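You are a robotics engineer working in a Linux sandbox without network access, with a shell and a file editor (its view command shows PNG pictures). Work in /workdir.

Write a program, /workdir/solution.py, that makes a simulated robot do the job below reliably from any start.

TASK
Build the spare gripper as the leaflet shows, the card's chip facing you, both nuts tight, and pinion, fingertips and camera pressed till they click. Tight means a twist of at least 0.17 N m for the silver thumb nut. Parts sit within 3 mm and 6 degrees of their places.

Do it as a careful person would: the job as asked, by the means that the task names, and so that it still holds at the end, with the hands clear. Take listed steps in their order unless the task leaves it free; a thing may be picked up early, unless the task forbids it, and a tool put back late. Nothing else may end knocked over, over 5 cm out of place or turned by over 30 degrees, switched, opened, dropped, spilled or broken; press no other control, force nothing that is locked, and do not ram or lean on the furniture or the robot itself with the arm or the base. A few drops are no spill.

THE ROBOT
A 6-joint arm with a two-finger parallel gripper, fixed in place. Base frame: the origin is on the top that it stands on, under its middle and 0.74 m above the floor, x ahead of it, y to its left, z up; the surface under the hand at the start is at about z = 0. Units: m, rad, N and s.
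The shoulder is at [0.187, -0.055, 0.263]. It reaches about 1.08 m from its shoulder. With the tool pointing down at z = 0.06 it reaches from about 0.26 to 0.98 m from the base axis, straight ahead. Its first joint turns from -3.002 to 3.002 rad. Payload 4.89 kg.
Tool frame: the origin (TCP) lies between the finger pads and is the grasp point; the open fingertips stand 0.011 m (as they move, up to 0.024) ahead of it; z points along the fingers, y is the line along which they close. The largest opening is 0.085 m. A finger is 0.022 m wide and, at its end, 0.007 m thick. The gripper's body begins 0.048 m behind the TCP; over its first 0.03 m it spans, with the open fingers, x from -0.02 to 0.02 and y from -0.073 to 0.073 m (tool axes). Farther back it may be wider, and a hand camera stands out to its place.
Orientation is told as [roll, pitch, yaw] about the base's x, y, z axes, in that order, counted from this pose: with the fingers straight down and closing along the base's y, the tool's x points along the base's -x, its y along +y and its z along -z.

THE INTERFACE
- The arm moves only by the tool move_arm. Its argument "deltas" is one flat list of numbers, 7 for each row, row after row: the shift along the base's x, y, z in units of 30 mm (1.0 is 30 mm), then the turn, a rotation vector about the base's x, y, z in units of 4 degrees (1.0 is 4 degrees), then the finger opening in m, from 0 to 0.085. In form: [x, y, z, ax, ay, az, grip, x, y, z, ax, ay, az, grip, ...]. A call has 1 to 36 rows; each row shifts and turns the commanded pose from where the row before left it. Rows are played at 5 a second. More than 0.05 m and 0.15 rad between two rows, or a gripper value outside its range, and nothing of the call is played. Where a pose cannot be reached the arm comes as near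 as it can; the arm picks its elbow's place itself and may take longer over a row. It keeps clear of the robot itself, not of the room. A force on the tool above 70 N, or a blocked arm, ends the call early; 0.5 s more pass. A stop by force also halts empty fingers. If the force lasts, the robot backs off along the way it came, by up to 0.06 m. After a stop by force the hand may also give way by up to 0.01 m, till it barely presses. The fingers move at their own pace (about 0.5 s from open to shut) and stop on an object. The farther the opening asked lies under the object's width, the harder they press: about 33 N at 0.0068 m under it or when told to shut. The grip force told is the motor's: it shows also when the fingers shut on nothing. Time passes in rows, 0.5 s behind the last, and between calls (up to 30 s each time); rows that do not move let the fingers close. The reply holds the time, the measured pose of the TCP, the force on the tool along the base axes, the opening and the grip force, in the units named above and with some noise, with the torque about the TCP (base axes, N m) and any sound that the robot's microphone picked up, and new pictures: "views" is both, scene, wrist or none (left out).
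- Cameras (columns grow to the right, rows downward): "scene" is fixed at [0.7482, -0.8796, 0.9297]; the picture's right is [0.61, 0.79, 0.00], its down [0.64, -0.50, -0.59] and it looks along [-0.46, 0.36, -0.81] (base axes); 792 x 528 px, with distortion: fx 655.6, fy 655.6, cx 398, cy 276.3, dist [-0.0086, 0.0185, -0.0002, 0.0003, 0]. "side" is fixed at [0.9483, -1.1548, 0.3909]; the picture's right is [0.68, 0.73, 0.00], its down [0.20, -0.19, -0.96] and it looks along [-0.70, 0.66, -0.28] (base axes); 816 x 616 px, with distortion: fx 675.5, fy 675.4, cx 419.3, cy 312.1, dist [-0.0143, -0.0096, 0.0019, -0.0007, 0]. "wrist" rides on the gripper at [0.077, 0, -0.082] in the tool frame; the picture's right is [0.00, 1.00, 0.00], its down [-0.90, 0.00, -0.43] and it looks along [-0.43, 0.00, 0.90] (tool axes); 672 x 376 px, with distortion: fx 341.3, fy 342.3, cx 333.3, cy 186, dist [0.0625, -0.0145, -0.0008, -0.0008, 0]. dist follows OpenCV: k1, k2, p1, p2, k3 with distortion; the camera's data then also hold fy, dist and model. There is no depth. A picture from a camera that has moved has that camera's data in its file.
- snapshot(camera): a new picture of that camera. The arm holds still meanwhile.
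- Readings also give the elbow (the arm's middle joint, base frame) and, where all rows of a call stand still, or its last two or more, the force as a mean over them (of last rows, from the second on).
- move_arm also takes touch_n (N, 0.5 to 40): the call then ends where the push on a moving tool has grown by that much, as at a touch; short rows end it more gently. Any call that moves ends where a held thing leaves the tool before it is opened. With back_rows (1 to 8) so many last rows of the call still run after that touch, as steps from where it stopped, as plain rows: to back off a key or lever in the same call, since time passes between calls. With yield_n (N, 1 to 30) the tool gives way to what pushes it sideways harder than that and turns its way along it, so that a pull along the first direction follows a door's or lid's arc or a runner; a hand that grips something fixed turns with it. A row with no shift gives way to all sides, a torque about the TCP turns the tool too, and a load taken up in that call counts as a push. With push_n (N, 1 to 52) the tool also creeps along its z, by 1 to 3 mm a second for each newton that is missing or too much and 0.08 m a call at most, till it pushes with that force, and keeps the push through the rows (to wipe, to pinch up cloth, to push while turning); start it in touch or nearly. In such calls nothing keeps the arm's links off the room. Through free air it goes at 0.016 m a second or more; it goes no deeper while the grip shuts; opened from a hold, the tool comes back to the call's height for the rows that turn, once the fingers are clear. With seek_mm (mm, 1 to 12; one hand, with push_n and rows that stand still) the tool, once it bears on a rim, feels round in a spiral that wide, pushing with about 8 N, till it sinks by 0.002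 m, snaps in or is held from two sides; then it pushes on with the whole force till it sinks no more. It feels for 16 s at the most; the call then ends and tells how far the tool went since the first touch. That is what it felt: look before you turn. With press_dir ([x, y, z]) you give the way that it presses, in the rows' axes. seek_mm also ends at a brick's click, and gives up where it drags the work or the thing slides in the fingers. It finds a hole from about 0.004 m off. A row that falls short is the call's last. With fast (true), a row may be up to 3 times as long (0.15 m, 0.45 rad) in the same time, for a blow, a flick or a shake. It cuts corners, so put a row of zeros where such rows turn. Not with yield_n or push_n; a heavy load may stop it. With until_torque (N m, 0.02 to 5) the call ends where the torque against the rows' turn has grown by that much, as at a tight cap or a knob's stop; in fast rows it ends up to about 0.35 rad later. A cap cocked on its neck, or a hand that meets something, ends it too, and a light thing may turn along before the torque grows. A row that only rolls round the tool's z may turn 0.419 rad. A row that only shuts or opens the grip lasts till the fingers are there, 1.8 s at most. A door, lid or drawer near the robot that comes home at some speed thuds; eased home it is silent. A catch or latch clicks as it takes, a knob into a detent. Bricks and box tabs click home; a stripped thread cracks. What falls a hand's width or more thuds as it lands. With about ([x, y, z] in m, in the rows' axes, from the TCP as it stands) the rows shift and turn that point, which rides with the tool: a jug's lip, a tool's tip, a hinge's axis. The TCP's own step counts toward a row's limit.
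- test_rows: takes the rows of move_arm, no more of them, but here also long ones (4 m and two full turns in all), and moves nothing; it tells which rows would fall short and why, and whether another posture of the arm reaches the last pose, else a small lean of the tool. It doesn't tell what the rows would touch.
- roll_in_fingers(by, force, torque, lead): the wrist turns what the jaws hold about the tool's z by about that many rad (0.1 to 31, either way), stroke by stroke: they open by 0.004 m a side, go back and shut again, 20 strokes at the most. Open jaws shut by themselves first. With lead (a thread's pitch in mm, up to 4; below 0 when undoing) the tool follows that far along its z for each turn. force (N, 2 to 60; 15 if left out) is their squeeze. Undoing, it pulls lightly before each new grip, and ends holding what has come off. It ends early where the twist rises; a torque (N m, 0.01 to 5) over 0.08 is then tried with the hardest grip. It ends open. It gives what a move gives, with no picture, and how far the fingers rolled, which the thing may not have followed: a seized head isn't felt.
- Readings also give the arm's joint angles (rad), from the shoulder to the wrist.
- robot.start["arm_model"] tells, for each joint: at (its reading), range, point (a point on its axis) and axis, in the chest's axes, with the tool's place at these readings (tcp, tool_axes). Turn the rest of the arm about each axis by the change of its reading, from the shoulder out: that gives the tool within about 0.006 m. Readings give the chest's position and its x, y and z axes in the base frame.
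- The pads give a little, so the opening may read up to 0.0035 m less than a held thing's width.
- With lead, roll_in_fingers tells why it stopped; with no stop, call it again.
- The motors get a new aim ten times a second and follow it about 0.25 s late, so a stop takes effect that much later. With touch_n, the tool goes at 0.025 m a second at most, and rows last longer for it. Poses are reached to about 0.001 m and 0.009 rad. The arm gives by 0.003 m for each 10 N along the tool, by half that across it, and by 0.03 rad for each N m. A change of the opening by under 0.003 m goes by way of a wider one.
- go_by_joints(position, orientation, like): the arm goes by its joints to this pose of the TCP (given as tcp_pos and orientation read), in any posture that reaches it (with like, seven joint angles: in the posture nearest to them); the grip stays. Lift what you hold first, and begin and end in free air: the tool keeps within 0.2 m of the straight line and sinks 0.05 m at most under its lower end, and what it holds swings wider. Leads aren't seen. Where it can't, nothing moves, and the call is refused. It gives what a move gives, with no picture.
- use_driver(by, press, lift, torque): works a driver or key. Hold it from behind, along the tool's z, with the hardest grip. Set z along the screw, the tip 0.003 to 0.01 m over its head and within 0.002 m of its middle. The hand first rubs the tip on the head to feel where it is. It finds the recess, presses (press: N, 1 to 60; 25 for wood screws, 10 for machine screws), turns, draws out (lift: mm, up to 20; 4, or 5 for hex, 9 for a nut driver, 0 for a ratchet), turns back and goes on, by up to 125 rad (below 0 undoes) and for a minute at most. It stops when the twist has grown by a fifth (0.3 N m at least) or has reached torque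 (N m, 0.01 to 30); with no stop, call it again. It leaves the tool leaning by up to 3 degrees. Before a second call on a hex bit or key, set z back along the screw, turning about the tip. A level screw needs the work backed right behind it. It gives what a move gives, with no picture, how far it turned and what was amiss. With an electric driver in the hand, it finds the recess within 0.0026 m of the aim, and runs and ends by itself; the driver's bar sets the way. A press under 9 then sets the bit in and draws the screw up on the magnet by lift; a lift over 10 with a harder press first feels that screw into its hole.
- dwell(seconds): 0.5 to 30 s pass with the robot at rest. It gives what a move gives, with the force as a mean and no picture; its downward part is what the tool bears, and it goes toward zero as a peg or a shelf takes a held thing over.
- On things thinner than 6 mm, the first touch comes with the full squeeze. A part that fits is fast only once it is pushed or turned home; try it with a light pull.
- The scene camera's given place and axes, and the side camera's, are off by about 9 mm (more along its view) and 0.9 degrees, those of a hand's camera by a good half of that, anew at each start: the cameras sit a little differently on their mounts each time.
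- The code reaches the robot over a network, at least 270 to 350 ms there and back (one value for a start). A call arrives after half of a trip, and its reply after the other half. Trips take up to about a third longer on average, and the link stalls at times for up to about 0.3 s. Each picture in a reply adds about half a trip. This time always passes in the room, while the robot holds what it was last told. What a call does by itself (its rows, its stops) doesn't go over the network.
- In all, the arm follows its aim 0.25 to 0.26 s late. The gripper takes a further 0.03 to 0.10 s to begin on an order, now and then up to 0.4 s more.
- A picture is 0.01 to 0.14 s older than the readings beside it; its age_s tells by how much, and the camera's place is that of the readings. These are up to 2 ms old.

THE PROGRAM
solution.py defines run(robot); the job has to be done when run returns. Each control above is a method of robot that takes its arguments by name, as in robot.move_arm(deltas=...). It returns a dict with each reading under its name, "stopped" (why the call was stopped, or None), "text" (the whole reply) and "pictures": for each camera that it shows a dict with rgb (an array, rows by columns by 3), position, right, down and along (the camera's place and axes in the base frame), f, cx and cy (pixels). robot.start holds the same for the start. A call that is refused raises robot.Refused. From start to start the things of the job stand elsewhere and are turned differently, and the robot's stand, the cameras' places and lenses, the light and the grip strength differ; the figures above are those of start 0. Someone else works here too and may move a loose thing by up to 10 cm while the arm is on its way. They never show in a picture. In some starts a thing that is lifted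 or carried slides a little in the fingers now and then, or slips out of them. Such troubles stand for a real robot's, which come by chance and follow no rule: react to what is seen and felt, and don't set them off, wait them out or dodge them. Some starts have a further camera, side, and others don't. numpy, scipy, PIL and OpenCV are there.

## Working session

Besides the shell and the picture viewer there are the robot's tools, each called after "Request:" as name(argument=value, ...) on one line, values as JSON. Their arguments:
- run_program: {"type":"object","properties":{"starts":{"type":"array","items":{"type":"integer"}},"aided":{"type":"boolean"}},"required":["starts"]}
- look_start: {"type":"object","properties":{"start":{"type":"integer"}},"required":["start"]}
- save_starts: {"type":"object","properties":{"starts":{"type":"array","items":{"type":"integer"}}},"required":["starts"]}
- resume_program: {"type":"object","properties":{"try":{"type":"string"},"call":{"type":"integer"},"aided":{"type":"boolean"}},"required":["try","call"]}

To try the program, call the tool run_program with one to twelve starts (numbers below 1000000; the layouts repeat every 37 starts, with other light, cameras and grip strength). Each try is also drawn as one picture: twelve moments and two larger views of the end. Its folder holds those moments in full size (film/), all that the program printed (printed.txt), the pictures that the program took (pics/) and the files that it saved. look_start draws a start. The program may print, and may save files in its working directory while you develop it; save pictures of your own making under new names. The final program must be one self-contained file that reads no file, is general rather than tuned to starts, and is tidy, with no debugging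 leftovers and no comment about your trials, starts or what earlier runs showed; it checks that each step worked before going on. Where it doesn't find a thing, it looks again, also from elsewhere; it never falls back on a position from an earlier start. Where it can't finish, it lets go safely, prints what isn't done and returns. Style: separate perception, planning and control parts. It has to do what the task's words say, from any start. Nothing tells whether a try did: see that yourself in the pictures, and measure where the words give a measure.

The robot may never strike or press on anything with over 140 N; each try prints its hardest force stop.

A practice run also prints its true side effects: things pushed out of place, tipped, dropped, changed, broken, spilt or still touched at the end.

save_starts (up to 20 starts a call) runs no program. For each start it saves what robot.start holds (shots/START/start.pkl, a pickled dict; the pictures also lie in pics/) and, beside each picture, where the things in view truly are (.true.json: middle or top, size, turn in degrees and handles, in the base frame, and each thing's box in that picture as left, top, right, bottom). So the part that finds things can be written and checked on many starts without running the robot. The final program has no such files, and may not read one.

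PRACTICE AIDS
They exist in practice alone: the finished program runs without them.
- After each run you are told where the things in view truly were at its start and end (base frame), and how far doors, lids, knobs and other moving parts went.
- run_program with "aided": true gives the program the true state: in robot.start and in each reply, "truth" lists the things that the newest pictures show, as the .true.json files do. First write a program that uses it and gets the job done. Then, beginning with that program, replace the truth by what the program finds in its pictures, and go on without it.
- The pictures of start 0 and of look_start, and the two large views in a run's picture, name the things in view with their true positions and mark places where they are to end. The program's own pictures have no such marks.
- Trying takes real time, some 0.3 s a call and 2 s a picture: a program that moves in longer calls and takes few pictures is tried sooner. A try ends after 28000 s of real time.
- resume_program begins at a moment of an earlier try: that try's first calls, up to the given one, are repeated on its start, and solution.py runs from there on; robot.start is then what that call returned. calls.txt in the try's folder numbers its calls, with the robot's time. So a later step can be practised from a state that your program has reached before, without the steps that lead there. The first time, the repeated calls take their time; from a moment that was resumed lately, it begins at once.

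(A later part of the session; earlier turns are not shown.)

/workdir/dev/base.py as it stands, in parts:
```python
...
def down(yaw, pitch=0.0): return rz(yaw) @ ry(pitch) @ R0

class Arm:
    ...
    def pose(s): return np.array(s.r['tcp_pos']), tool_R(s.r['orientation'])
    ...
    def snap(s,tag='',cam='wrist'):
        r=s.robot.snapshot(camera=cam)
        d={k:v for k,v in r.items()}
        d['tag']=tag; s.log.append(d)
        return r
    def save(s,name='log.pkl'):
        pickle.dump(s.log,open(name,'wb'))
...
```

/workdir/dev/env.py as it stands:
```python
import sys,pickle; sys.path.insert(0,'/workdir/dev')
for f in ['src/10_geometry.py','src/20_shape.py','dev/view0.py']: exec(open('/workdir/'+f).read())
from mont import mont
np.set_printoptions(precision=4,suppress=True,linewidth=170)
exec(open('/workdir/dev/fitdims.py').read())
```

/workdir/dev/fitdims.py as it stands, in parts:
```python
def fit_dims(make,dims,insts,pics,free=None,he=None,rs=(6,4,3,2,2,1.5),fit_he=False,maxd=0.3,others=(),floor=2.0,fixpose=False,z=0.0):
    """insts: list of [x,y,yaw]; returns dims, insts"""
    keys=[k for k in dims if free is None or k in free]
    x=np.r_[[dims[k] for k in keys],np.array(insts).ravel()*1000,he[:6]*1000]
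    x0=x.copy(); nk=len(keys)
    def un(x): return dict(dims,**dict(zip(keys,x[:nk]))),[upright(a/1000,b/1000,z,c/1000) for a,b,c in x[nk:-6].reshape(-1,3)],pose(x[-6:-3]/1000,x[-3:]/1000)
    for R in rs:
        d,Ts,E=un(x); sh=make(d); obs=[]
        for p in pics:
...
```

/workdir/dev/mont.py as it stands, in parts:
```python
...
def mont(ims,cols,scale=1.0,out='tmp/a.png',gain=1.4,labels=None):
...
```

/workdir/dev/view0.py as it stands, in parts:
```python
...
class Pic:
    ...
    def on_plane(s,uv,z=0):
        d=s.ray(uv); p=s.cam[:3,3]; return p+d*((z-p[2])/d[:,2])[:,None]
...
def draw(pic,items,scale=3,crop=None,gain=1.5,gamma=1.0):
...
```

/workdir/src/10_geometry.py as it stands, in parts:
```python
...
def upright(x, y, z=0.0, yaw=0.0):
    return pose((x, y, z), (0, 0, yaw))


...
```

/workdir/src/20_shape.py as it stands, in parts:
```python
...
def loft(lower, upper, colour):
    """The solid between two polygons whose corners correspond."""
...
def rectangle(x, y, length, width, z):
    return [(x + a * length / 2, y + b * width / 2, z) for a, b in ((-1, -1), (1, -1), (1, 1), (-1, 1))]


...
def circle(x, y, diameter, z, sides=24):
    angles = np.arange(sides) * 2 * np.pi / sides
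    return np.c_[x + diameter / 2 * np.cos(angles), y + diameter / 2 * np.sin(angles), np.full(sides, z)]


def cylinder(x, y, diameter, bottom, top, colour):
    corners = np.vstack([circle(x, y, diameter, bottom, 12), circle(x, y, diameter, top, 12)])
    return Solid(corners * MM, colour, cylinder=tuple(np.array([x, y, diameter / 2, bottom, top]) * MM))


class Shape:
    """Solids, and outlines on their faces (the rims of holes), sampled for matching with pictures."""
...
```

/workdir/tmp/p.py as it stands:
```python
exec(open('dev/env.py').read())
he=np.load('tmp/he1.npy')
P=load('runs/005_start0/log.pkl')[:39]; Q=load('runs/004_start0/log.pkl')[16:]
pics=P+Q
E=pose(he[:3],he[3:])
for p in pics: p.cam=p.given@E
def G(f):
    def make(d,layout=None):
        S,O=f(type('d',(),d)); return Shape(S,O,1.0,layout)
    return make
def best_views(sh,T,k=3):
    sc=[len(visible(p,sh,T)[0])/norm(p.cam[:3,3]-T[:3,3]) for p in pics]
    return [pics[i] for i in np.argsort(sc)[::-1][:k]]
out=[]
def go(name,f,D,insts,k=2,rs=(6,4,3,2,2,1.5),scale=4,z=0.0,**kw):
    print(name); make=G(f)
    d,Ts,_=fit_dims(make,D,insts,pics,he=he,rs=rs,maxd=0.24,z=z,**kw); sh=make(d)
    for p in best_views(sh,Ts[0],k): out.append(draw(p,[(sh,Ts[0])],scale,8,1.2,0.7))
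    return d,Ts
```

View /workdir/tmp/a.png

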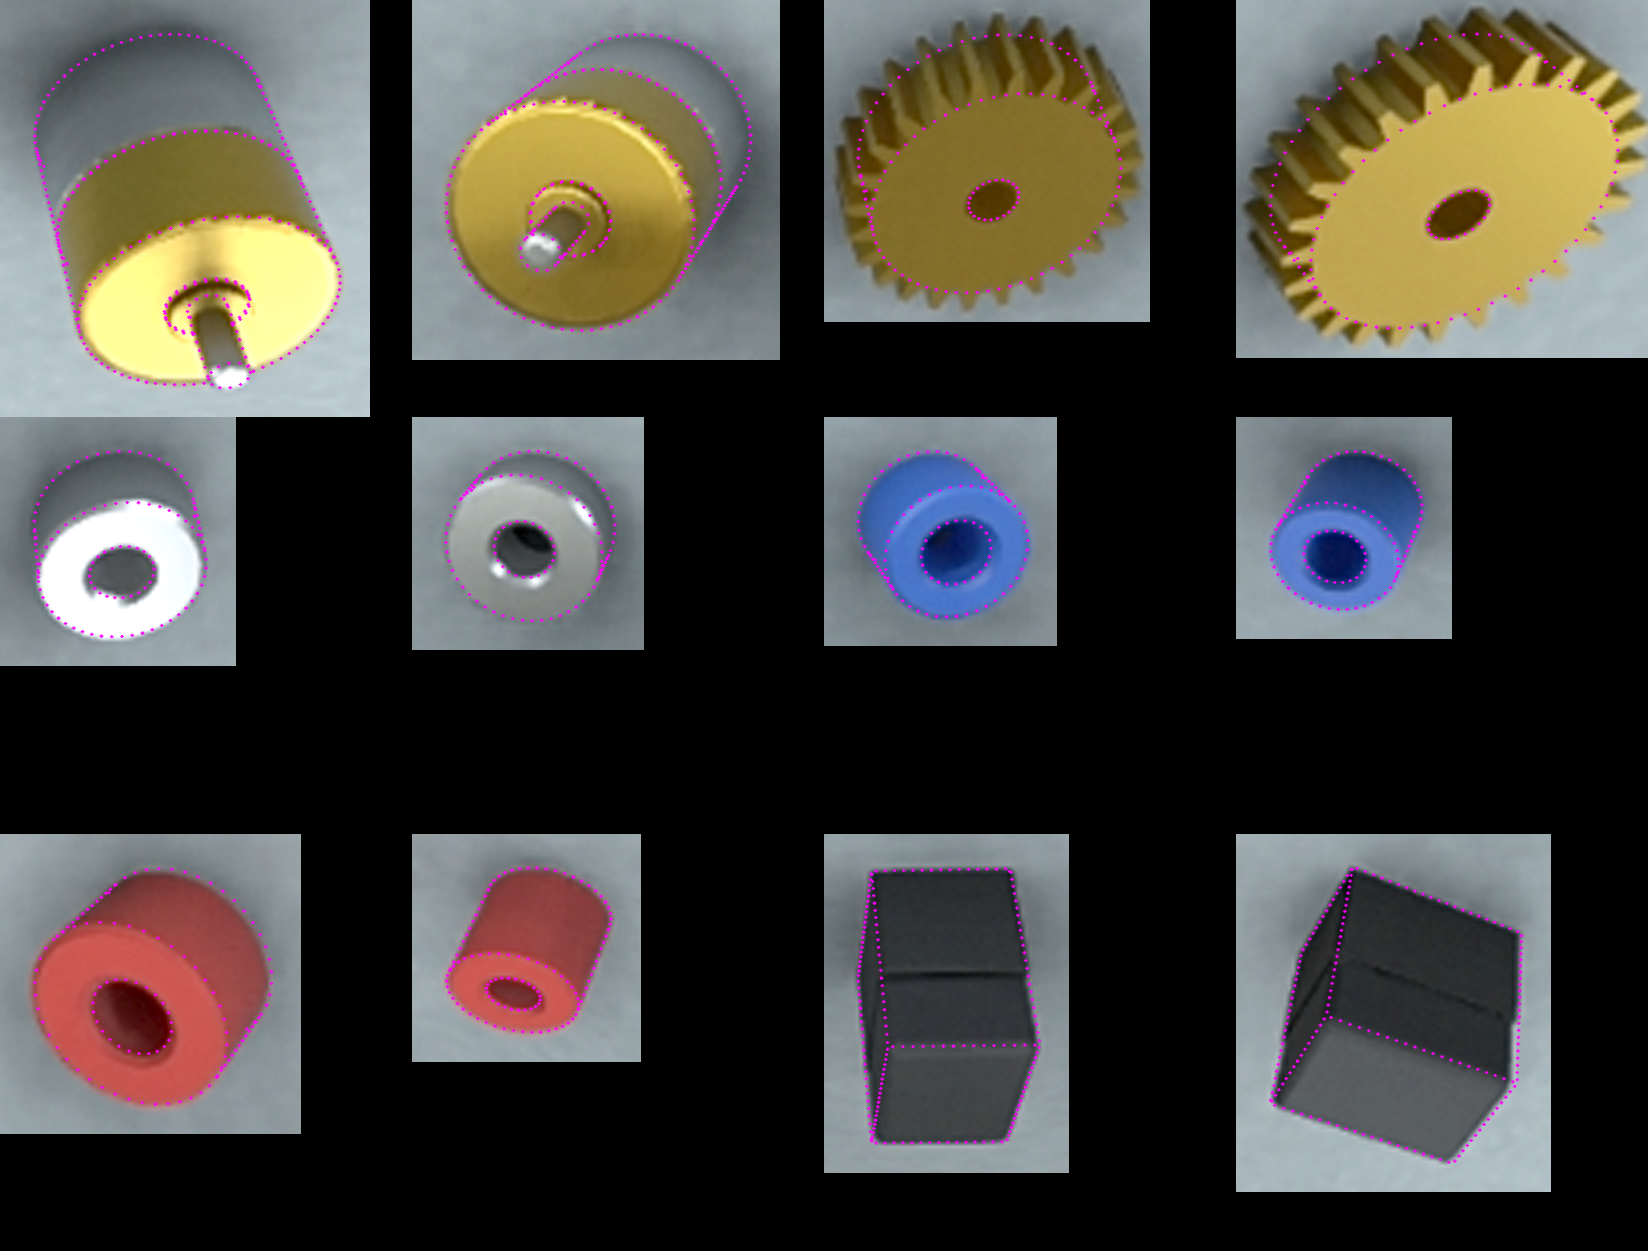

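```bash
cd /workdir; cat > tmp/p2.py <<'E'
exec(open('tmp/p.py').read())
go('rack',lambda g:([box((g.x0+g.x1)/2,(g.y0+g.y1)/2,g.x1-g.x0,g.y1-g.y0,0,g.h,'k'),box((g.x1+g.x2)/2,(g.y0+g.y2)/2,g.x2-g.x1,g.y2-g.y0,0,g.bh,'k'),box(g.px,g.py,g.pa,g.pb,g.h,g.ph,'k')],[]),
 dict(x0=-67,x1=-47,x2=67,y0=-17.5,y1=17.5,y2=-8,h=17,bh=10,px=-57,py=6,pa=12,pb=12,ph=31),[[0.244,-0.773,92*DEG],[0.184,-0.716,92*DEG]],scale=2.5,rs=(8,6,4,3,2,2,1.5),k=2)
mont(out,2,gain=1,out='tmp/b.png'); out.clear()
go('nut',lambda g:([cylinder(0,0,g.cd,0,g.ch,'s'),cylinder(0,0,g.d,g.ch,g.h,'s')],[circle(0,0,g.i,g.h)]),dict(d=24,h=14,i=8,cd=16,ch=5),[[0.4483,-0.2467,0],[0.4333,-0.4125,0]],rs=(8,6,4,3,2,2,1.5))
go('camera',lambda g:([box(0,0,g.a,g.b,0,g.c,'k'),box(0,0,g.A,g.B,g.c,g.h,'k')],[circle(s*g.x,0,g.i,g.h+1) for s in(-1,1)]),dict(a=30,b=20,c=10,A=42,B=22,h=27,x=10,i=13),[[0.1975,-0.2118,53*DEG]],rs=(8,6,4,3,2,2,1.5))
go('finger',lambda g:([box(g.x,0,g.a,g.b,0,g.h,'o'),loft(rectangle(g.x,0,g.a,g.b,g.h),rectangle(g.x2,0,g.a2,g.b,g.h2),'o'),box(g.x2,0,g.a2,g.b,g.h2,g.h3,'o'),box(g.x3,0,g.a3,g.b3,g.h3,g.h4,'o')],[]),
  dict(x=-5,a=20,b=20,h=15,x2=7,a2=15,h2=50,h3=60,x3=7,a3=9,b3=13,h4=73),[[0.221,-0.27,55*DEG],[0.234,-0.367,110*DEG]],rs=(8,6,4,3,2,2,1.5),k=4,scale=3)
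go('bracket',lambda g:([box(0,0,g.a,g.b,12,g.h,'k'),box(0,0,g.A,g.B,g.h,g.H,'k'),box(0,0,g.ta,g.tb,g.H,g.th,'k')],[]),dict(a=20,b=8,h=62,A=28,B=18,H=65,ta=16,tb=8,th=73),[[0.156,-0.312,94*DEG]],z=0.008,scale=3)
go('card',lambda g:([box(0,0,g.a,g.b,12,g.h,'k')],[rectangle(0,0,0,0,0)[:0] or [(-g.c,-g.cy,g.c0),(g.c,-g.cy,g.c0),(g.c,-g.cy,g.c1),(-g.c,-g.cy,g.c1)]]),dict(a=36,b=1.6,h=46,c=7,cy=2.4,c0=18,c1=32),[[0.1613,-0.387,94*DEG]],z=0.008)
mont(out,4,gain=1)
E
time python3 tmp/p2.py
```

```text
rack
median 0.2637065582289439 n 6304 x0=-66.88? x1=-47.05? x2=66.85? y0=-17.39? y1=16.96? y2=-7.75? h=14.60 bh=9.62 px=-56.93? py=5.53? pa=11.62 pb=11.32 ph=30.60
[[ 244.4327 -772.7406 1600.7523]
 [ 183.7774 -716.1715 1606.8102]] [ 1.5028 -1.373   4.9925  8.6158 -6.2086  4.3151]
nut
median 0.2722817101661147 n 1148 d=23.86 h=16.83 i=9.65 cd=13.57 ch=6.57
[[ 450.8995 -247.4351   -0.7951]
 [ 431.3981 -410.6902    0.1722]] [ 1.5028 -1.373   4.9925  8.6158 -6.2086  4.3151]
camera
median 0.1970793148211667 n 460 a=30.00? b=20.00? c=7.13 A=40.55 B=23.14 h=26.05 x=9.33 i=12.54
[[ 197.4408 -211.8058  909.9712]] [ 1.5028 -1.373   4.9925  8.6158 -6.2086  4.3151]
finger
median 0.2620844624661671 n 8217 x=-4.96? a=19.92 b=19.78 h=16.88 x2=6.97? a2=16.07 h2=59.32 h3=59.39 x3=7.00? a3=7.58 b3=13.53 h4=72.65
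[[ 221.407  -269.5074  971.7567]
 [ 233.9606 -366.9268 1908.8814]] [ 1.5028 -1.373   4.9925  8.6158 -6.2086  4.3151]
bracket
median 0.3043193595434857 n 4001 a=19.65 b=7.73 h=63.39 A=27.39 B=17.08 H=63.40 ta=15.50 tb=7.67 th=72.58
[[ 156.5426 -312.3953 1646.5255]] [ 1.5028 -1.373   4.9925  8.6158 -6.2086  4.3151]
card
median 0.3025758663041696 n 3578 a=36.48 b=0.00 h=45.75 c=6.75 cy=3.09 c0=16.69 c1=31.65
[[ 161.4034 -387.3484 1635.6775]] [ 1.5028 -1.373   4.9925  8.6158 -6.2086  4.3151]
real	0m6.999s
user	0m7.829s
sys	0m1.498s
```

View /workdir/tmp/a.png

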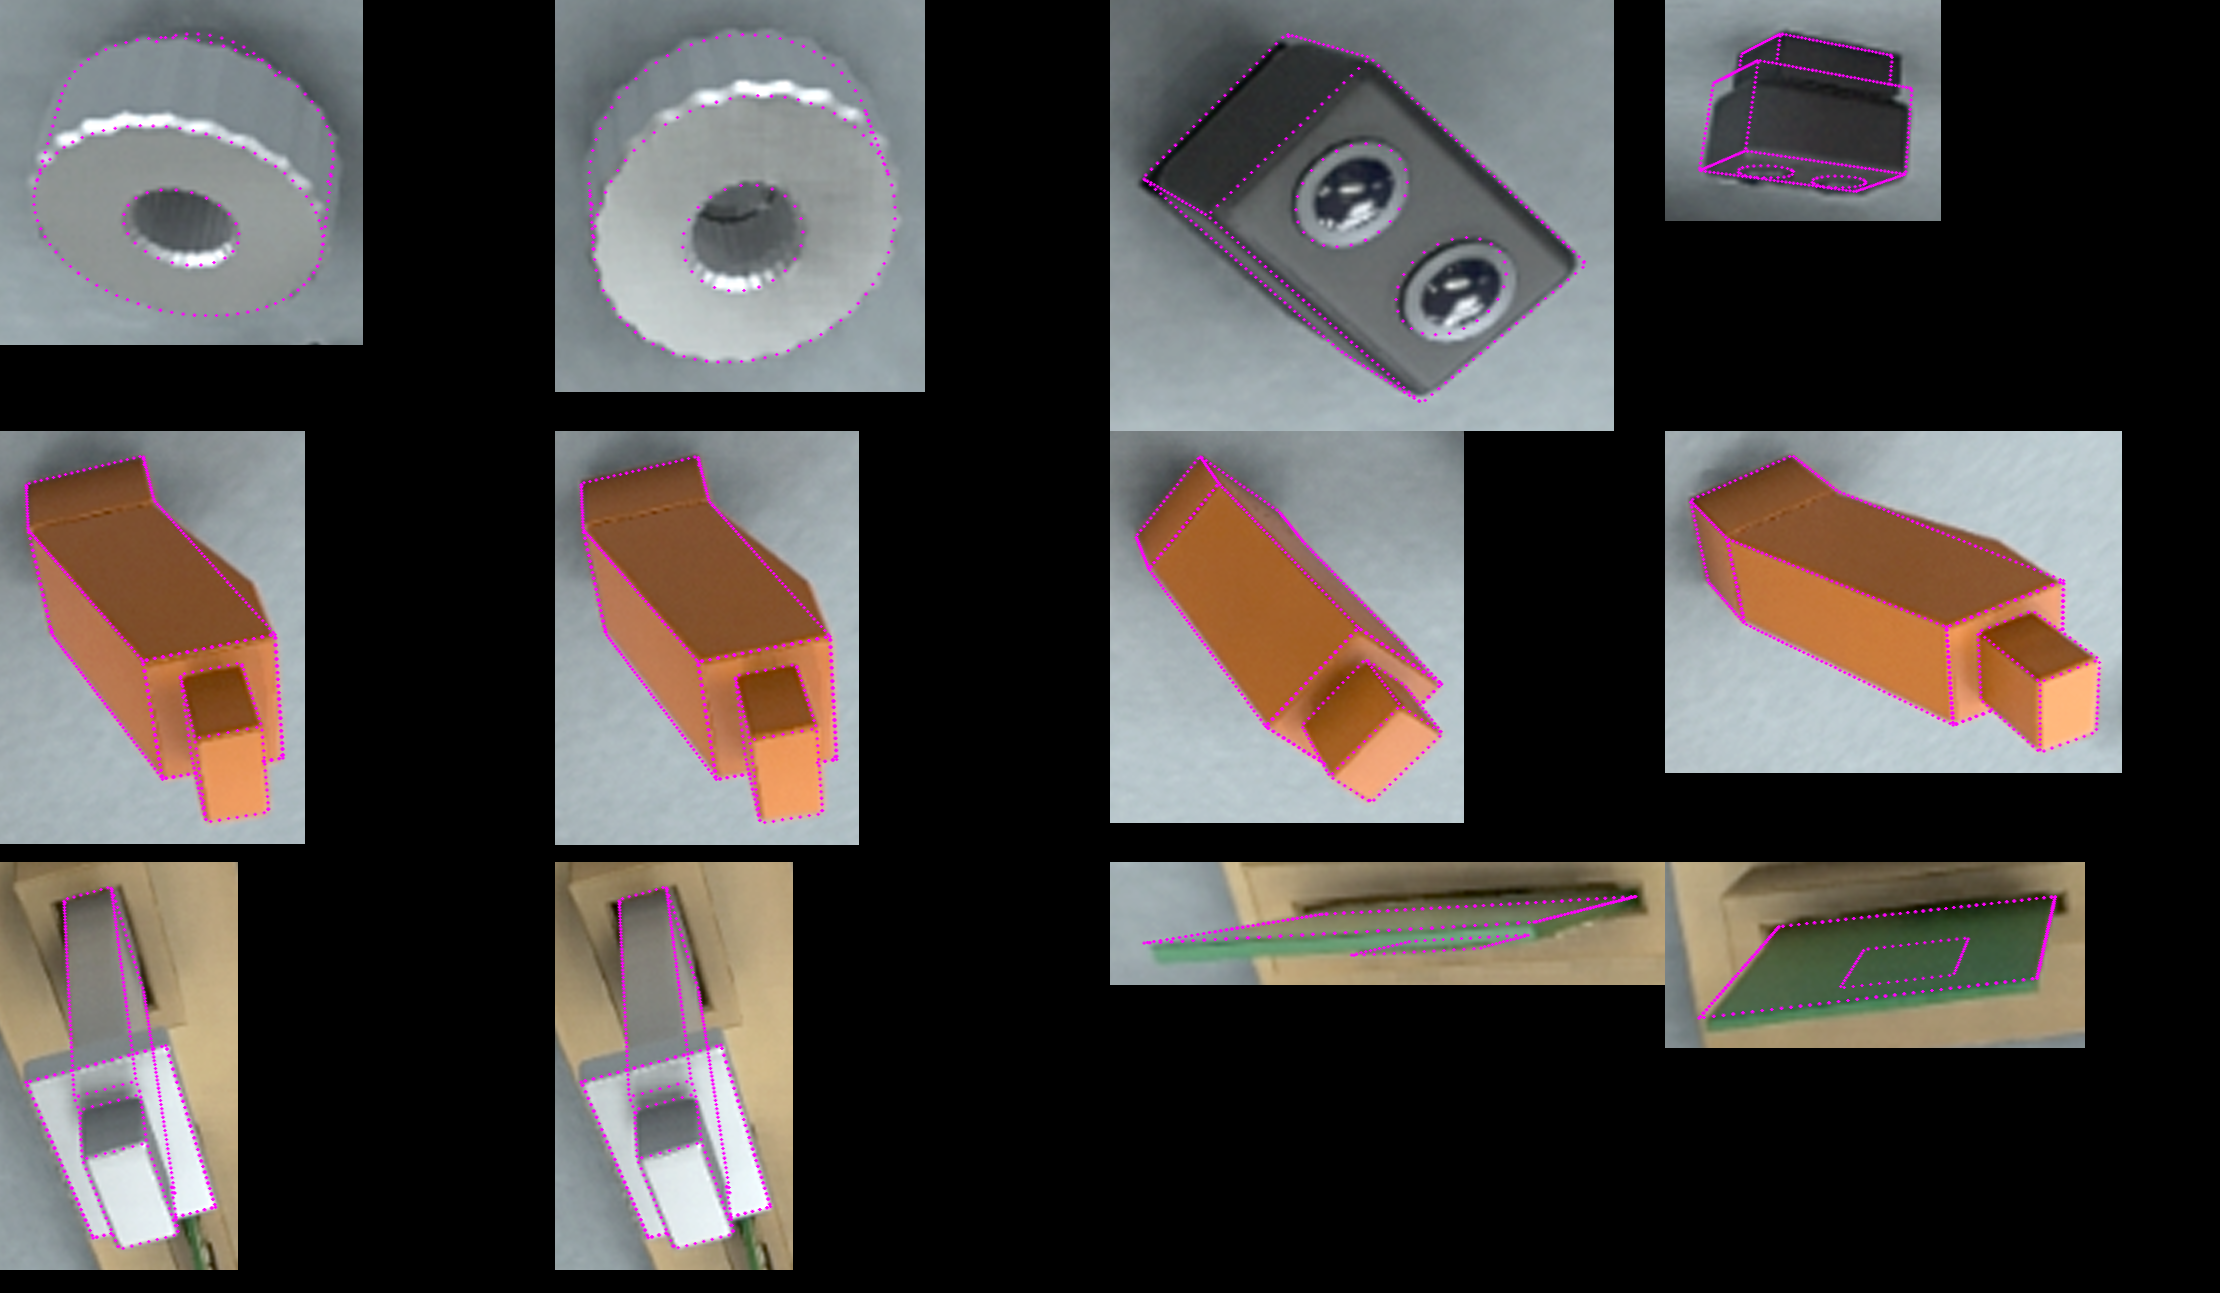

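```bash
cd /workdir; cat > tmp/p2.py <<'E'
exec(open('tmp/p.py').read().replace('maxd=0.24','maxd=0.3'))
go('camera',lambda g:([box(0,0,g.a,g.b,0,g.c,'k'),box(0,0,g.A,g.B,g.c,g.h,'k')]+[cylinder(s*g.x,0,g.i,g.h,g.l,'s') for s in(-1,1)],[]),dict(a=32,b=22,c=12,A=40,B=22,h=28,x=10,i=12,l=29.5),[[0.1975,-0.2118,53*DEG]],rs=(4,3,2,2,1.5),k=3)
def prof(pts,w): return loft([(x,-w/2,z) for x,z in pts],[(x,w/2,z) for x,z in pts],'o')
go('finger',lambda g:([box(-5,0,g.a,g.b,0,g.h,'o'),prof([(-5-g.a/2,g.h),(-5+g.a/2,g.h),(g.x2,g.h2),(g.x2,g.h3),(g.x1,g.h3)],g.b),box(g.x3,0,g.a3,g.b3,g.h3,g.h4,'o')],[]),
  dict(a=20,b=20,h=17,x2=15,x1=-1,h2=45,h3=59.5,x3=7,a3=8,b3=14,h4=73),[[0.2214,-0.2695,55.7*DEG],[0.234,-0.367,109.4*DEG]],rs=(4,3,2,2,1.5),k=1,scale=3)
go('bracket',lambda g:([box(0,0,g.a,g.b,12,g.h,'k'),box(0,0,g.A,g.B,g.h,g.H,'k'),box(0,0,g.ta,g.tb,g.H,g.th,'k')],[]),dict(a=20,b=8,h=60,A=28,B=18,H=64,ta=16,tb=8,th=73),[[0.1565,-0.3124,94.3*DEG]],z=0.008,scale=3,rs=(3,2,2,1.5),k=1)
d,Ts=go('card',lambda g:([box(0,0,g.a,1.6,12,g.h,'k'),box(0,-0.8-g.cy/2,2*g.c,g.cy,g.c0,g.c1,'k')],[]),dict(a=36,h=46,c=7,cy=1.6,c0=17,c1=31),[[0.1619,-0.387,94*DEG]],z=0.008,k=0,rs=(3,2,2,1.5))
out.append(draw(P[32],[(G(lambda g:([box(0,0,g.a,1.6,12,g.h,'k'),box(0,-0.8-g.cy/2,2*g.c,g.cy,g.c0,g.c1,'k')],[]))(d),Ts[0])],5,8,1.2,0.7))
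print(P[38].on_plane((np.array([[1174,1301],[1512,1270],[1193,1417]])-[941,1052])/1.4,0.008))
go('holder',lambda g:([box(0,0,g.a,g.b,0,g.h,'w'),box(g.x1,0,g.a1,g.b1,g.h,g.h1,'w'),box(g.x2,0,g.a2,g.b2,g.h,g.h2,'w')],[rectangle(g.x1,0,g.i1,g.j1,g.h1),rectangle(g.x2,0,g.i2,g.j2,g.h2)]),
 dict(a=130,b=48,h=8,x1=-35,a1=48,b1=12,h1=20,x2=40,a2=31,b2=19,h2=20,i1=38,j1=3,i2=22,j2=10),[[0.159,-0.352,94*DEG]],k=2,scale=2,others=[(Shape([box(0,0,20,8,0,60,'s'),box(0,0,28,18,60,73,'s')]),upright(0.1565,-0.3124,0.008,94.3*DEG)),(Shape([box(0,0,36,1.6,0,46,'s')]),upright(0.1619,-0.387,0.008,94*DEG))])
mont(out,4,gain=1)
E
time python3 tmp/p2.py
```

```text
camera
median 0.2165887103770611 n 1009 a=32.27 b=23.71 c=8.63 A=38.52 B=22.51 h=28.13 x=10.02 i=12.17 l=28.83
[[ 197.2    -212.3223  905.8905]] [ 1.5028 -1.373   4.9925  8.6158 -6.2086  4.3151]
finger
median 0.24644520443930007 n 10604 a=19.89 b=19.47 h=17.01 x2=14.85 x1=-1.08 h2=46.21 h3=59.35 x3=6.94 a3=7.63 b3=13.41 h4=72.56
[[ 221.3926 -269.4755  966.8583]
 [ 233.7429 -366.8864 1913.1804]] [ 1.5028 -1.373   4.9925  8.6158 -6.2086  4.3151]
bracket
median 0.3009857663544324 n 3478 a=19.66 b=7.76 h=59.17 A=27.51 B=16.99 H=63.37 ta=15.38 tb=7.80 th=72.62
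[[ 156.4749 -312.3992 1643.2503]] [ 1.5028 -1.373   4.9925  8.6158 -6.2086  4.3151]
card
median 0.2766899038959735 n 4632 a=35.83 h=45.68 c=6.98 cy=1.41 c0=16.35 c1=30.20
[[ 162.1475 -387.1954 1638.2824]] [ 1.5028 -1.373   4.9925  8.6158 -6.2086  4.3151]
[[ 0.1394 -0.4227  0.008 ]
 [ 0.1304 -0.2848  0.008 ]
 [ 0.188  -0.42    0.008 ]]
holder
median 0.2005025232134635 n 11658 a=137.16 b=49.49 h=7.37 x1=-33.71 a1=48.47 b1=12.13 h1=22.83 x2=41.34 a2=32.04 b2=20.02 h2=23.51 i1=39.76 j1=3.71 i2=23.34 j2=9.90
[[ 159.1535 -353.5748 1638.6403]] [ 1.5028 -1.373   4.9925  8.6158 -6.2086  4.3151]
real	0m6.283s
user	0m7.070s
sys	0m1.107s
```

View /workdir/tmp/a.png

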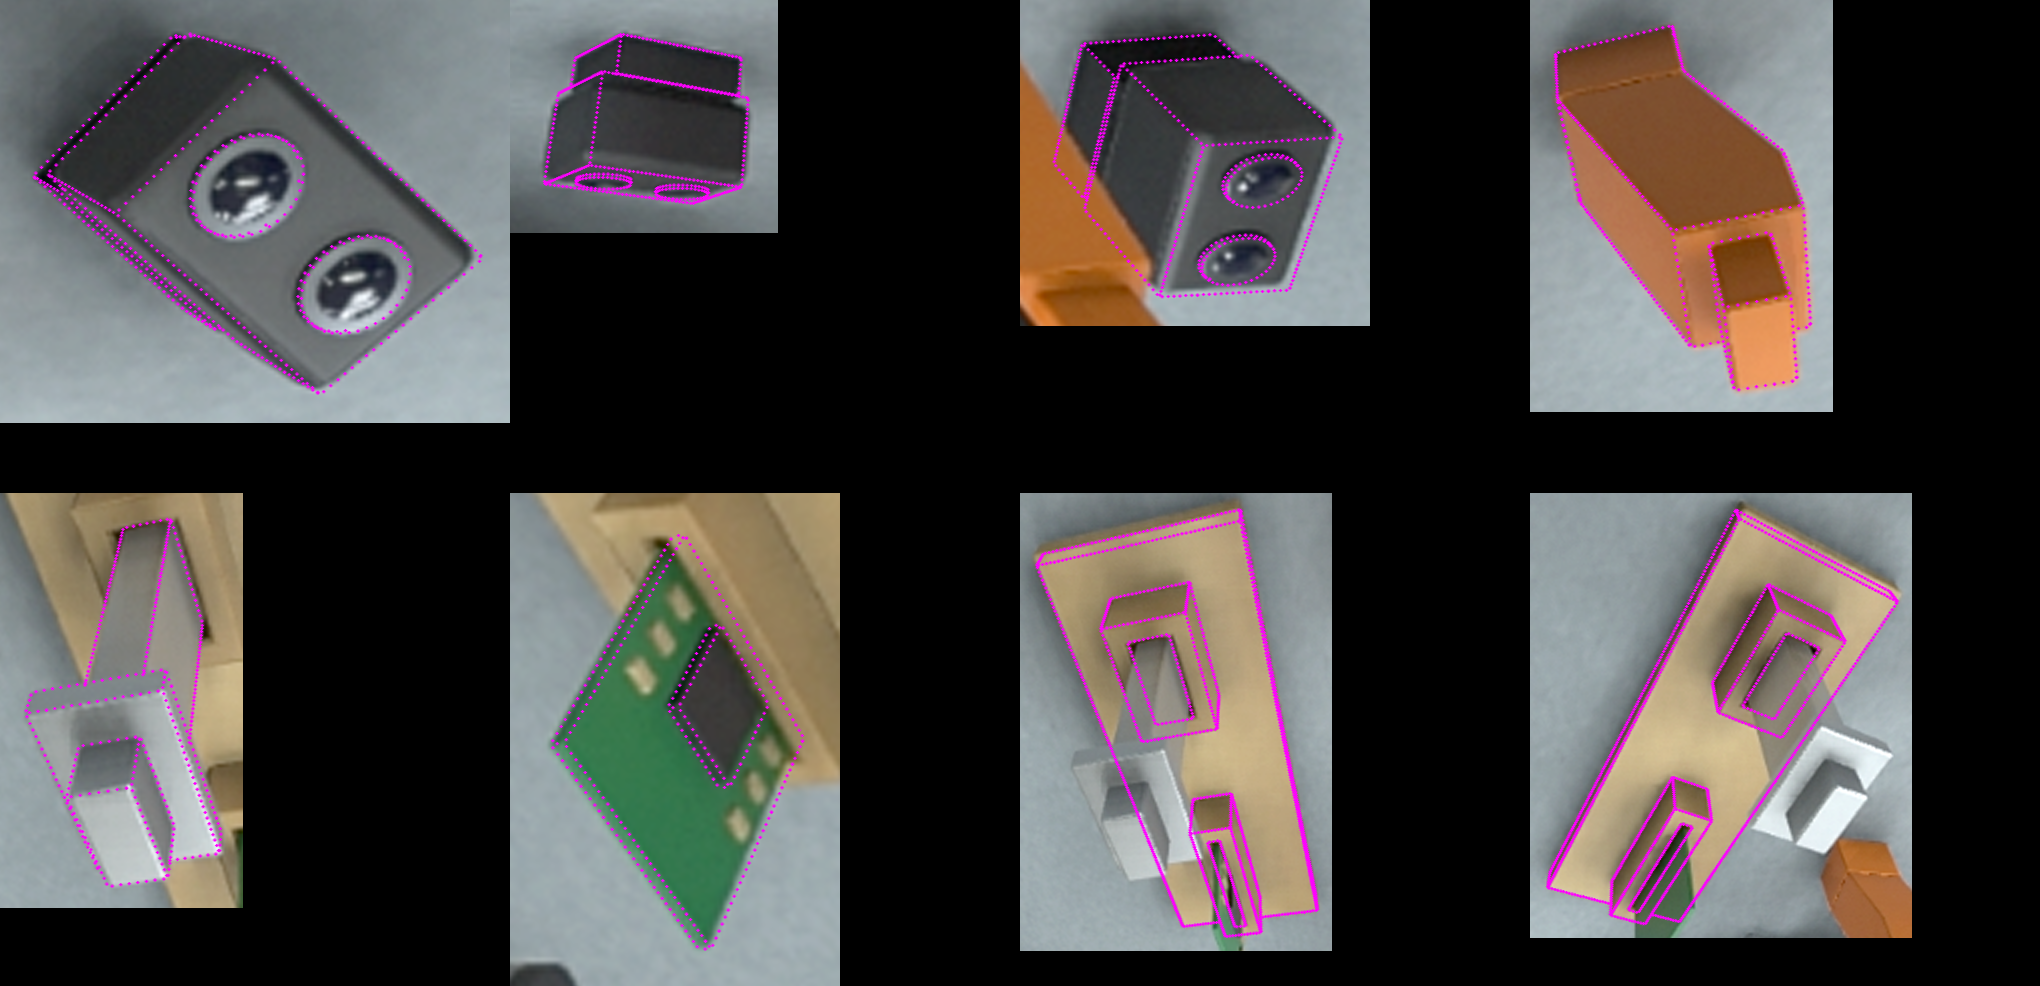

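```bash
cd /workdir
cat > dev/ex3.py <<'E'
def run(robot):
    a=Arm(robot)
    def show(tag,r=None):
        r=r or a.r
        print(tag,'t',r['time'],r['tcp_pos'],r['orientation'],'F',r['force'],r.get('mean force'),'M',r['moment'],'op',r['opening'],r['finger_force'],'|',r['stopped'],'|',[l for l in r['text'].split('\n') if l.split(':')[0] not in('time','tcp_pos','orientation','force','moment','opening','finger_force','joint angles','elbow','chest position','chest axes','mean force') and not l.startswith('joints allow')])
    def rel(dp,w=(0,0,0),still=1,**kw):
        a.r=robot.move_arm(deltas=[float(x) for x in list(np.array(dp)/0.03)+list(np.degrees(w)/4)+[a.grip]+([0]*6+[a.grip])*still],**kw); return a.r
    def settle(p,R,n=3):
        for i in range(n):
            q,S=a.pose(); e=np.array(p)-q; w=Rot.from_matrix(R@S.T).as_rotvec()
            print('   err',np.round(e*1000,1),np.round(w*1000,1))
            if i<n-1: rel(e,w)
        a.p=np.array(p); a.R=R
    def sync(): a.p=a.pose()[0]
    def pic(tag): a.snap(tag); a.log[-1]['read']={k:v for k,v in a.r.items() if k not in('pictures','truth')}
    H=np.array([0.27024,-0.49008,0]); R=down(-np.pi/2)
    a.go([0.4,-0.62,0.3]); a.go([0.4,-0.62,0.15],R,grip=0.04)
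    for i in range(3): a.r=robot.dwell(seconds=0.5); show('dwell')
    def pick(p,z,op,tag):
        a.go([*p,0.15],R,grip=op); a.go([*p,z+0.02]); settle([*p,z+0.02],R)
        a.go([*p,z],step=0.01); settle([*p,z],R,4); pic(tag+' open')
        a.go(a.p,grip=0.0); show('closed'); pic(tag+' closed')
        a.go([*p,0.15]); show('lifted'); pic(tag+' held')
    def put(xy,z,op,tag,push=10):
        a.go([*xy,0.15]); a.go([*xy,z+0.015]); settle([*xy,z+0.015],R,4); pic(tag+' over')
        a.go([*xy,z-0.003],step=0.002,touch_n=3); show('touch'); sync()
        rel([0,0,0],still=6,push_n=push); show('push'); pic(tag+' in'); sync()
        a.go(a.p,grip=op); show('open'); sync(); a.go([*xy,0.15]); show('up'); pic(tag+' done')
    pick([0.4007,-0.6237],0.036,0.04,'motor'); put(H[:2],0.036+0.034,0.035,'motor')
    pick([0.4568,-0.7089],0.0245,0.04,'pinion'); put(H[:2],0.0245+0.063,0.035,'pinion',30)
    pick([0.3981,-0.8061],0.029,0.03,'spacer'); a.go([*(H[:2]+[0,-0.03]),0.15]); 
    a.go([*(H[:2]+[0,-0.03]),0.029+0.097]); settle(a.p,R,3);a.go([*(H[:2]+[0,-0.03]),0.029+0.06],step=0.003,touch_n=3); show('touch'); sync()
    a.go(a.p,grip=0.022); show('open'); a.go(a.p+[0,0,0.06]); pic('done')
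    a.save()
E
cat dev/base.py dev/ex3.py > solution.py
```

```text
(no output)
```

Request:
run_program(starts=[0], aided=true)

```text
start 0: the program ran to its end; ended at 102 s after 76 calls; force stops 0; side effects: none; picture: runs/006_start0/film.png
truly, at the start (base frame, m): gear motor middle [0.4, -0.624, 0.019], turned 101.0 degrees; teal cover plate middle [0.326, -0.708, 0.004], turned 76.0 degrees; blue spacer middle [0.398, -0.806, 0.006], turned 69.0 degrees; steel roller middle [0.398, -0.729, 0.005], turned 72.0 degrees; red end stop middle [0.342, -0.256, 0.007], turned 122.0 degrees; toothed rack middle [0.244, -0.773, 0.016], turned 92.0 degrees; orange finger middle [0.234, -0.367, 0.037], turned 110.0 degrees; blue spacer middle [0.327, -0.914, 0.006], turned 125.0 degrees; steel roller middle [0.213, -0.923, 0.005], turned 83.0 degrees; red end stop middle [0.468, -0.097, 0.007], turned 65.0 degrees; toothed rack middle [0.184, -0.716, 0.016], turned 92.0 degrees; orange finger middle [0.221, -0.27, 0.037], turned 55.0 degrees; green circuit card middle [0.162, -0.387, 0.031], turned 94.0 degrees; camera bracket middle [0.156, -0.312, 0.045], turned 94.0 degrees; brass pinion middle [0.457, -0.709, 0.005], turned 104.0 degrees; rubber fingertip middle [0.405, -0.306, 0.012], turned 91.0 degrees
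truly, at the end (base frame, m): gear motor middle [0.27, -0.49, 0.053], turned 101.0 degrees; teal cover plate middle [0.326, -0.708, 0.004], turned 76.0 degrees; blue spacer middle [0.269, -0.52, 0.068], turned 69.0 degrees; steel roller middle [0.398, -0.729, 0.005], turned 72.0 degrees; red end stop middle [0.342, -0.256, 0.007], turned 122.0 degrees; toothed rack middle [0.244, -0.773, 0.016], turned 92.0 degrees; orange finger middle [0.234, -0.367, 0.037], turned 110.0 degrees; blue spacer middle [0.327, -0.914, 0.006], turned 125.0 degrees; steel roller middle [0.213, -0.923, 0.005], turned 83.0 degrees; red end stop middle [0.468, -0.097, 0.007], turned 65.0 degrees; toothed rack middle [0.184, -0.716, 0.016], turned 92.0 degrees; orange finger middle [0.221, -0.27, 0.037], turned 55.0 degrees; green circuit card middle [0.162, -0.387, 0.031], turned 94.0 degrees; camera bracket middle [0.156, -0.312, 0.045], turned 94.0 degrees; brass pinion middle [0.27, -0.491, 0.069], turned 104.0 degrees; rubber fingertip middle [0.405, -0.306, 0.012], turned 91.0 degrees
   err [-0.1  0.3  0.2] [ 0.  -5.  -1.8]
closed t 53.3 [0.4569, -0.7091, 0.0243] [-0.005, 0.0, -1.569] F [-0.6, -0.1, 0.2] [0.03, -0.04, 0.23] M [-0.04, -0.01, -0.03] op 0.0225 32.9 | None | []
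lifted t 55.4 [0.4553, -0.7084, 0.149] [-0.005, 0.0, -1.569] F [0.2, -0.7, 0.2] None M [0.0, -0.02, -0.03] op 0.0225 33.2 | None | []
   err [-0.5 -1.8 -0.5] [ 2.  -5.  -1.8]
   err [-0.6  0.6  0.1] [-5.  -0.  -1.8]
   err [0.7 1.  0.6] [ 2.  -0.   3.2]
   err [ 0.3  0.1 -0.5] [ 2.  -0.   3.2]
stopped stopped in row 9: the force on the tool changed by as much as was asked; the commanded pose now lies on the row's line, as far along as the tool got
touch t 66.5 [0.2695, -0.4898, 0.0883] [0.0, -0.002, -1.574] F [1.1, -1.2, -1.5] None M [0.0, -0.04, -0.01] op 0.0225 32.7 | stopped in row 9: the force on the tool changed by as much as was asked; the commanded pose now lies on the row's line, as far along as the tool got | ['heard: snap', "stopped in row 9: the force on the tool changed by as much as was asked; the commanded pose now lies on the row's line, as far along as the tool got"]
push t 68.7 [0.2699, -0.4915, 0.085] [0.0, -0.005, -1.574] F [-0.2, 5.4, 29.5] [-1.09, 4.31, 22.93] M [0.12, 0.05, -0.02] op 0.0225 33.0 | None | []
open t 71.5 [0.27, -0.4915, 0.0855] [0.0, -0.007, -1.574] F [0.5, -1.0, -0.1] [-0.2, 0.23, 0.67] M [0.02, 0.03, 0.01] op 0.0347 0.0 | None | ['heard: pop']
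up t 72.7 [0.2706, -0.4878, 0.1367] [0.0, 0.0, -1.574] F [0.8, 0.1, -0.1] None M [0.04, -0.03, -0.03] op 0.0347 0.1 | None | []
   err [-0.2 -1.8 13.3] [-2.   4.  -5.8]
   err [0.6 0.  0.4] [ 5.  -2.   3.2]
   err [0.8 0.2 0.6] [-7.  -4.   3.2]
   err [ 0.3 -0.1 -0.2] [-7.  -4.   3.2]
   err [ 0.1  0.  -0.4] [-2.   3.  -5.8]
   err [ 0.1 -0.5  0. ] [ 5.  -2.   4.2]
   err [-0.4  0.5 -0.1] [-2.   4.  -4.8]
closed t 86.6 [0.3985, -0.8066, 0.0292] [0.004, 0.002, -1.566] F [-0.6, -0.1, 0.5] [-0.03, -0.09, 0.54] M [0.0, -0.01, 0.0] op 0.0137 33.2 | None | []
lifted t 88.7 [0.3976, -0.8053, 0.1489] [0.004, 0.002, -1.566] F [0.0, -0.5, 0.4] None M [-0.01, 0.03, -0.01] op 0.0137 32.8 | None | []
   err [-0.9 -0.7  1.9] [-2.   4.  -4.8]
   err [ 0.1  0.3 -0.1] [ 5.  -2.   3.2]
   err [ 0.   0.5 -0.1] [-2.   4.   3.2]
touch t 98.8 [0.2695, -0.5208, 0.0913] [0.004, 0.002, -1.574] F [-0.8, 0.2, 0.3] None M [-0.01, 0.01, 0.0] op 0.0137 32.7 | None | []
open t 100.1 [0.2695, -0.5207, 0.0912] [0.004, 0.002, -1.566] F [-0.4, 0.2, 0.0] [0.11, -0.07, -0.17] M [0.01, -0.03, -0.01] op 0.0215 0.0 | None | []
```

```bash
cd /workdir; cat $(ls -d runs/* | tail -1)/printed.txt
```

```text
dwell t 7.5 [0.4006, -0.6195, 0.1506] [-0.002, 0.004, -1.569] F [-0.4, -0.1, -0.9] [0.09, -0.09, 0.12] M [-0.02, 0.0, 0.04] op 0.0401 0.1 | None | []
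dwell t 8.8 [0.4006, -0.6195, 0.1506] [-0.002, 0.004, -1.569] F [-0.1, -0.3, 0.0] [0.29, -0.18, -0.03] M [0.02, -0.01, 0.02] op 0.0401 0.0 | None | []
dwell t 10.3 [0.4006, -0.6195, 0.1506] [-0.002, 0.004, -1.569] F [1.1, 0.3, -0.1] [-0.05, 0.04, -0.15] M [-0.02, 0.01, 0.02] op 0.0401 0.0 | None | []
   err [-0.9  0.8 -0.7] [-4.  -2.  -1.8]
   err [ 0.  -0.2  0.7] [ 3.   5.  -1.8]
   err [ 0.7 -0.9 -0.3] [-4.  -2.   6.2]
   err [ 0.9 -0.6  0.1] [-4.  -2.   6.2]
   err [-0.1 -0.2  0.1] [ 4.  -7.  -1.8]
   err [ 0.2  0.1 -0.1] [ 2.   5.  -1.8]
   err [0.2 0.  0.2] [-3.  -2.  -1.8]
closed t 21.9 [0.4005, -0.6238, 0.0361] [-0.002, 0.003, -1.569] F [-0.5, 0.7, 0.6] [-0.18, 0.11, 0.44] M [0.01, 0.0, 0.0] op 0.0243 33.2 | None | []
lifted t 23.9 [0.4, -0.6237, 0.1492] [-0.002, 0.003, -1.569] F [-0.1, -0.3, -1.3] None M [0.02, -0.01, 0.01] op 0.0243 33.1 | None | []
   err [-0.8 -2.3 -1.4] [-3.  -2.  -1.8]
   err [-0.3  0.9  0.4] [ 3.   5.  -1.8]
   err [0.6 0.2 0.8] [-4.  -2.   7.2]
   err [ 0.4  0.4 -0.2] [-4.  -2.  -1.8]
stopped stopped in row 5: the force on the tool changed by as much as was asked; the commanded pose now lies on the row's line, as far along as the tool got
touch t 33.8 [0.2705, -0.4909, 0.0785] [-0.002, 0.004, -1.569] F [0.7, 0.3, -0.5] None M [0.0, -0.03, 0.01] op 0.0243 32.9 | stopped in row 5: the force on the tool changed by as much as was asked; the commanded pose now lies on the row's line, as far along as the tool got | ["stopped in row 5: the force on the tool changed by as much as was asked; the commanded pose now lies on the row's line, as far along as the tool got"]
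push t 36.0 [0.2702, -0.4904, 0.07] [0.002, -0.003, -1.569] F [-1.3, 4.2, 7.8] [0.19, 3.78, 4.91] M [0.18, -0.02, -0.02] op 0.0243 32.9 | None | []
open t 38.2 [0.2701, -0.4904, 0.07] [0.0, -0.005, -1.569] F [0.3, -0.2, 0.2] [-0.15, 0.35, 0.33] M [-0.01, 0.01, 0.02] op 0.0348 0.0 | None | []
up t 39.7 [0.2711, -0.4909, 0.1479] [0.002, -0.007, -1.569] F [-0.2, 0.0, -0.9] None M [-0.01, 0.01, -0.03] op 0.0348 0.2 | None | []
   err [0.1 2.2 4.2] [ 5.   0.  -1.8]
   err [-0.3  0.1 -0.9] [ 5.   0.  -1.8]
   err [-0.3 -0.9  0.2] [-7.  -0.  -1.8]
   err [-0.1 -0.8  0.4] [-7.  -2.  -1.8]
   err [ 0.4 -0.6  0.6] [ 5.  -0.   6.2]
   err [ 0.1  0.4 -0.9] [-0.   7.  -1.8]
   err [-0.1  0.3  0.2] [ 0.  -5.  -1.8]
closed t 53.3 [0.4569, -0.7091, 0.0243] [-0.005, 0.0, -1.569] F [-0.6, -0.1, 0.2] [0.03, -0.04, 0.23] M [-0.04, -0.01, -0.03] op 0.0225 32.9 | None | []
lifted t 55.4 [0.4553, -0.7084, 0.149] [-0.005, 0.0, -1.569] F [0.2, -0.7, 0.2] None M [0.0, -0.02, -0.03] op 0.0225 33.2 | None | []
   err [-0.5 -1.8 -0.5] [ 2.  -5.  -1.8]
   err [-0.6  0.6  0.1] [-5.  -0.  -1.8]
   err [0.7 1.  0.6] [ 2.  -0.   3.2]
   err [ 0.3  0.1 -0.5] [ 2.  -0.   3.2]
stopped stopped in row 9: the force on the tool changed by as much as was asked; the commanded pose now lies on the row's line, as far along as the tool got
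touch t 66.5 [0.2695, -0.4898, 0.0883] [0.0, -0.002, -1.574] F [1.1, -1.2, -1.5] None M [0.0, -0.04, -0.01] op 0.0225 32.7 | stopped in row 9: the force on the tool changed by as much as was asked; the commanded pose now lies on the row's line, as far along as the tool got | ['heard: snap', "stopped in row 9: the force on the tool changed by as much as was asked; the commanded pose now lies on the row's line, as far along as the tool got"]
push t 68.7 [0.2699, -0.4915, 0.085] [0.0, -0.005, -1.574] F [-0.2, 5.4, 29.5] [-1.09, 4.31, 22.93] M [0.12, 0.05, -0.02] op 0.0225 33.0 | None | []
open t 71.5 [0.27, -0.4915, 0.0855] [0.0, -0.007, -1.574] F [0.5, -1.0, -0.1] [-0.2, 0.23, 0.67] M [0.02, 0.03, 0.01] op 0.0347 0.0 | None | ['heard: pop']
up t 72.7 [0.2706, -0.4878, 0.1367] [0.0, 0.0, -1.574] F [0.8, 0.1, -0.1] None M [0.04, -0.03, -0.03] op 0.0347 0.1 | None | []
   err [-0.2 -1.8 13.3] [-2.   4.  -5.8]
   err [0.6 0.  0.4] [ 5.  -2.   3.2]
   err [0.8 0.2 0.6] [-7.  -4.   3.2]
   err [ 0.3 -0.1 -0.2] [-7.  -4.   3.2]
   err [ 0.1  0.  -0.4] [-2.   3.  -5.8]
   err [ 0.1 -0.5  0. ] [ 5.  -2.   4.2]
   err [-0.4  0.5 -0.1] [-2.   4.  -4.8]
closed t 86.6 [0.3985, -0.8066, 0.0292] [0.004, 0.002, -1.566] F [-0.6, -0.1, 0.5] [-0.03, -0.09, 0.54] M [0.0, -0.01, 0.0] op 0.0137 33.2 | None | []
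lifted t 88.7 [0.3976, -0.8053, 0.1489] [0.004, 0.002, -1.566] F [0.0, -0.5, 0.4] None M [-0.01, 0.03, -0.01] op 0.0137 32.8 | None | []
   err [-0.9 -0.7  1.9] [-2.   4.  -4.8]
   err [ 0.1  0.3 -0.1] [ 5.  -2.   3.2]
   err [ 0.   0.5 -0.1] [-2.   4.   3.2]
touch t 98.8 [0.2695, -0.5208, 0.0913] [0.004, 0.002, -1.574] F [-0.8, 0.2, 0.3] None M [-0.01, 0.01, 0.0] op 0.0137 32.7 | None | []
open t 100.1 [0.2695, -0.5207, 0.0912] [0.004, 0.002, -1.566] F [-0.4, 0.2, 0.0] [0.11, -0.07, -0.17] M [0.01, -0.03, -0.01] op 0.0215 0.0 | None | []
```

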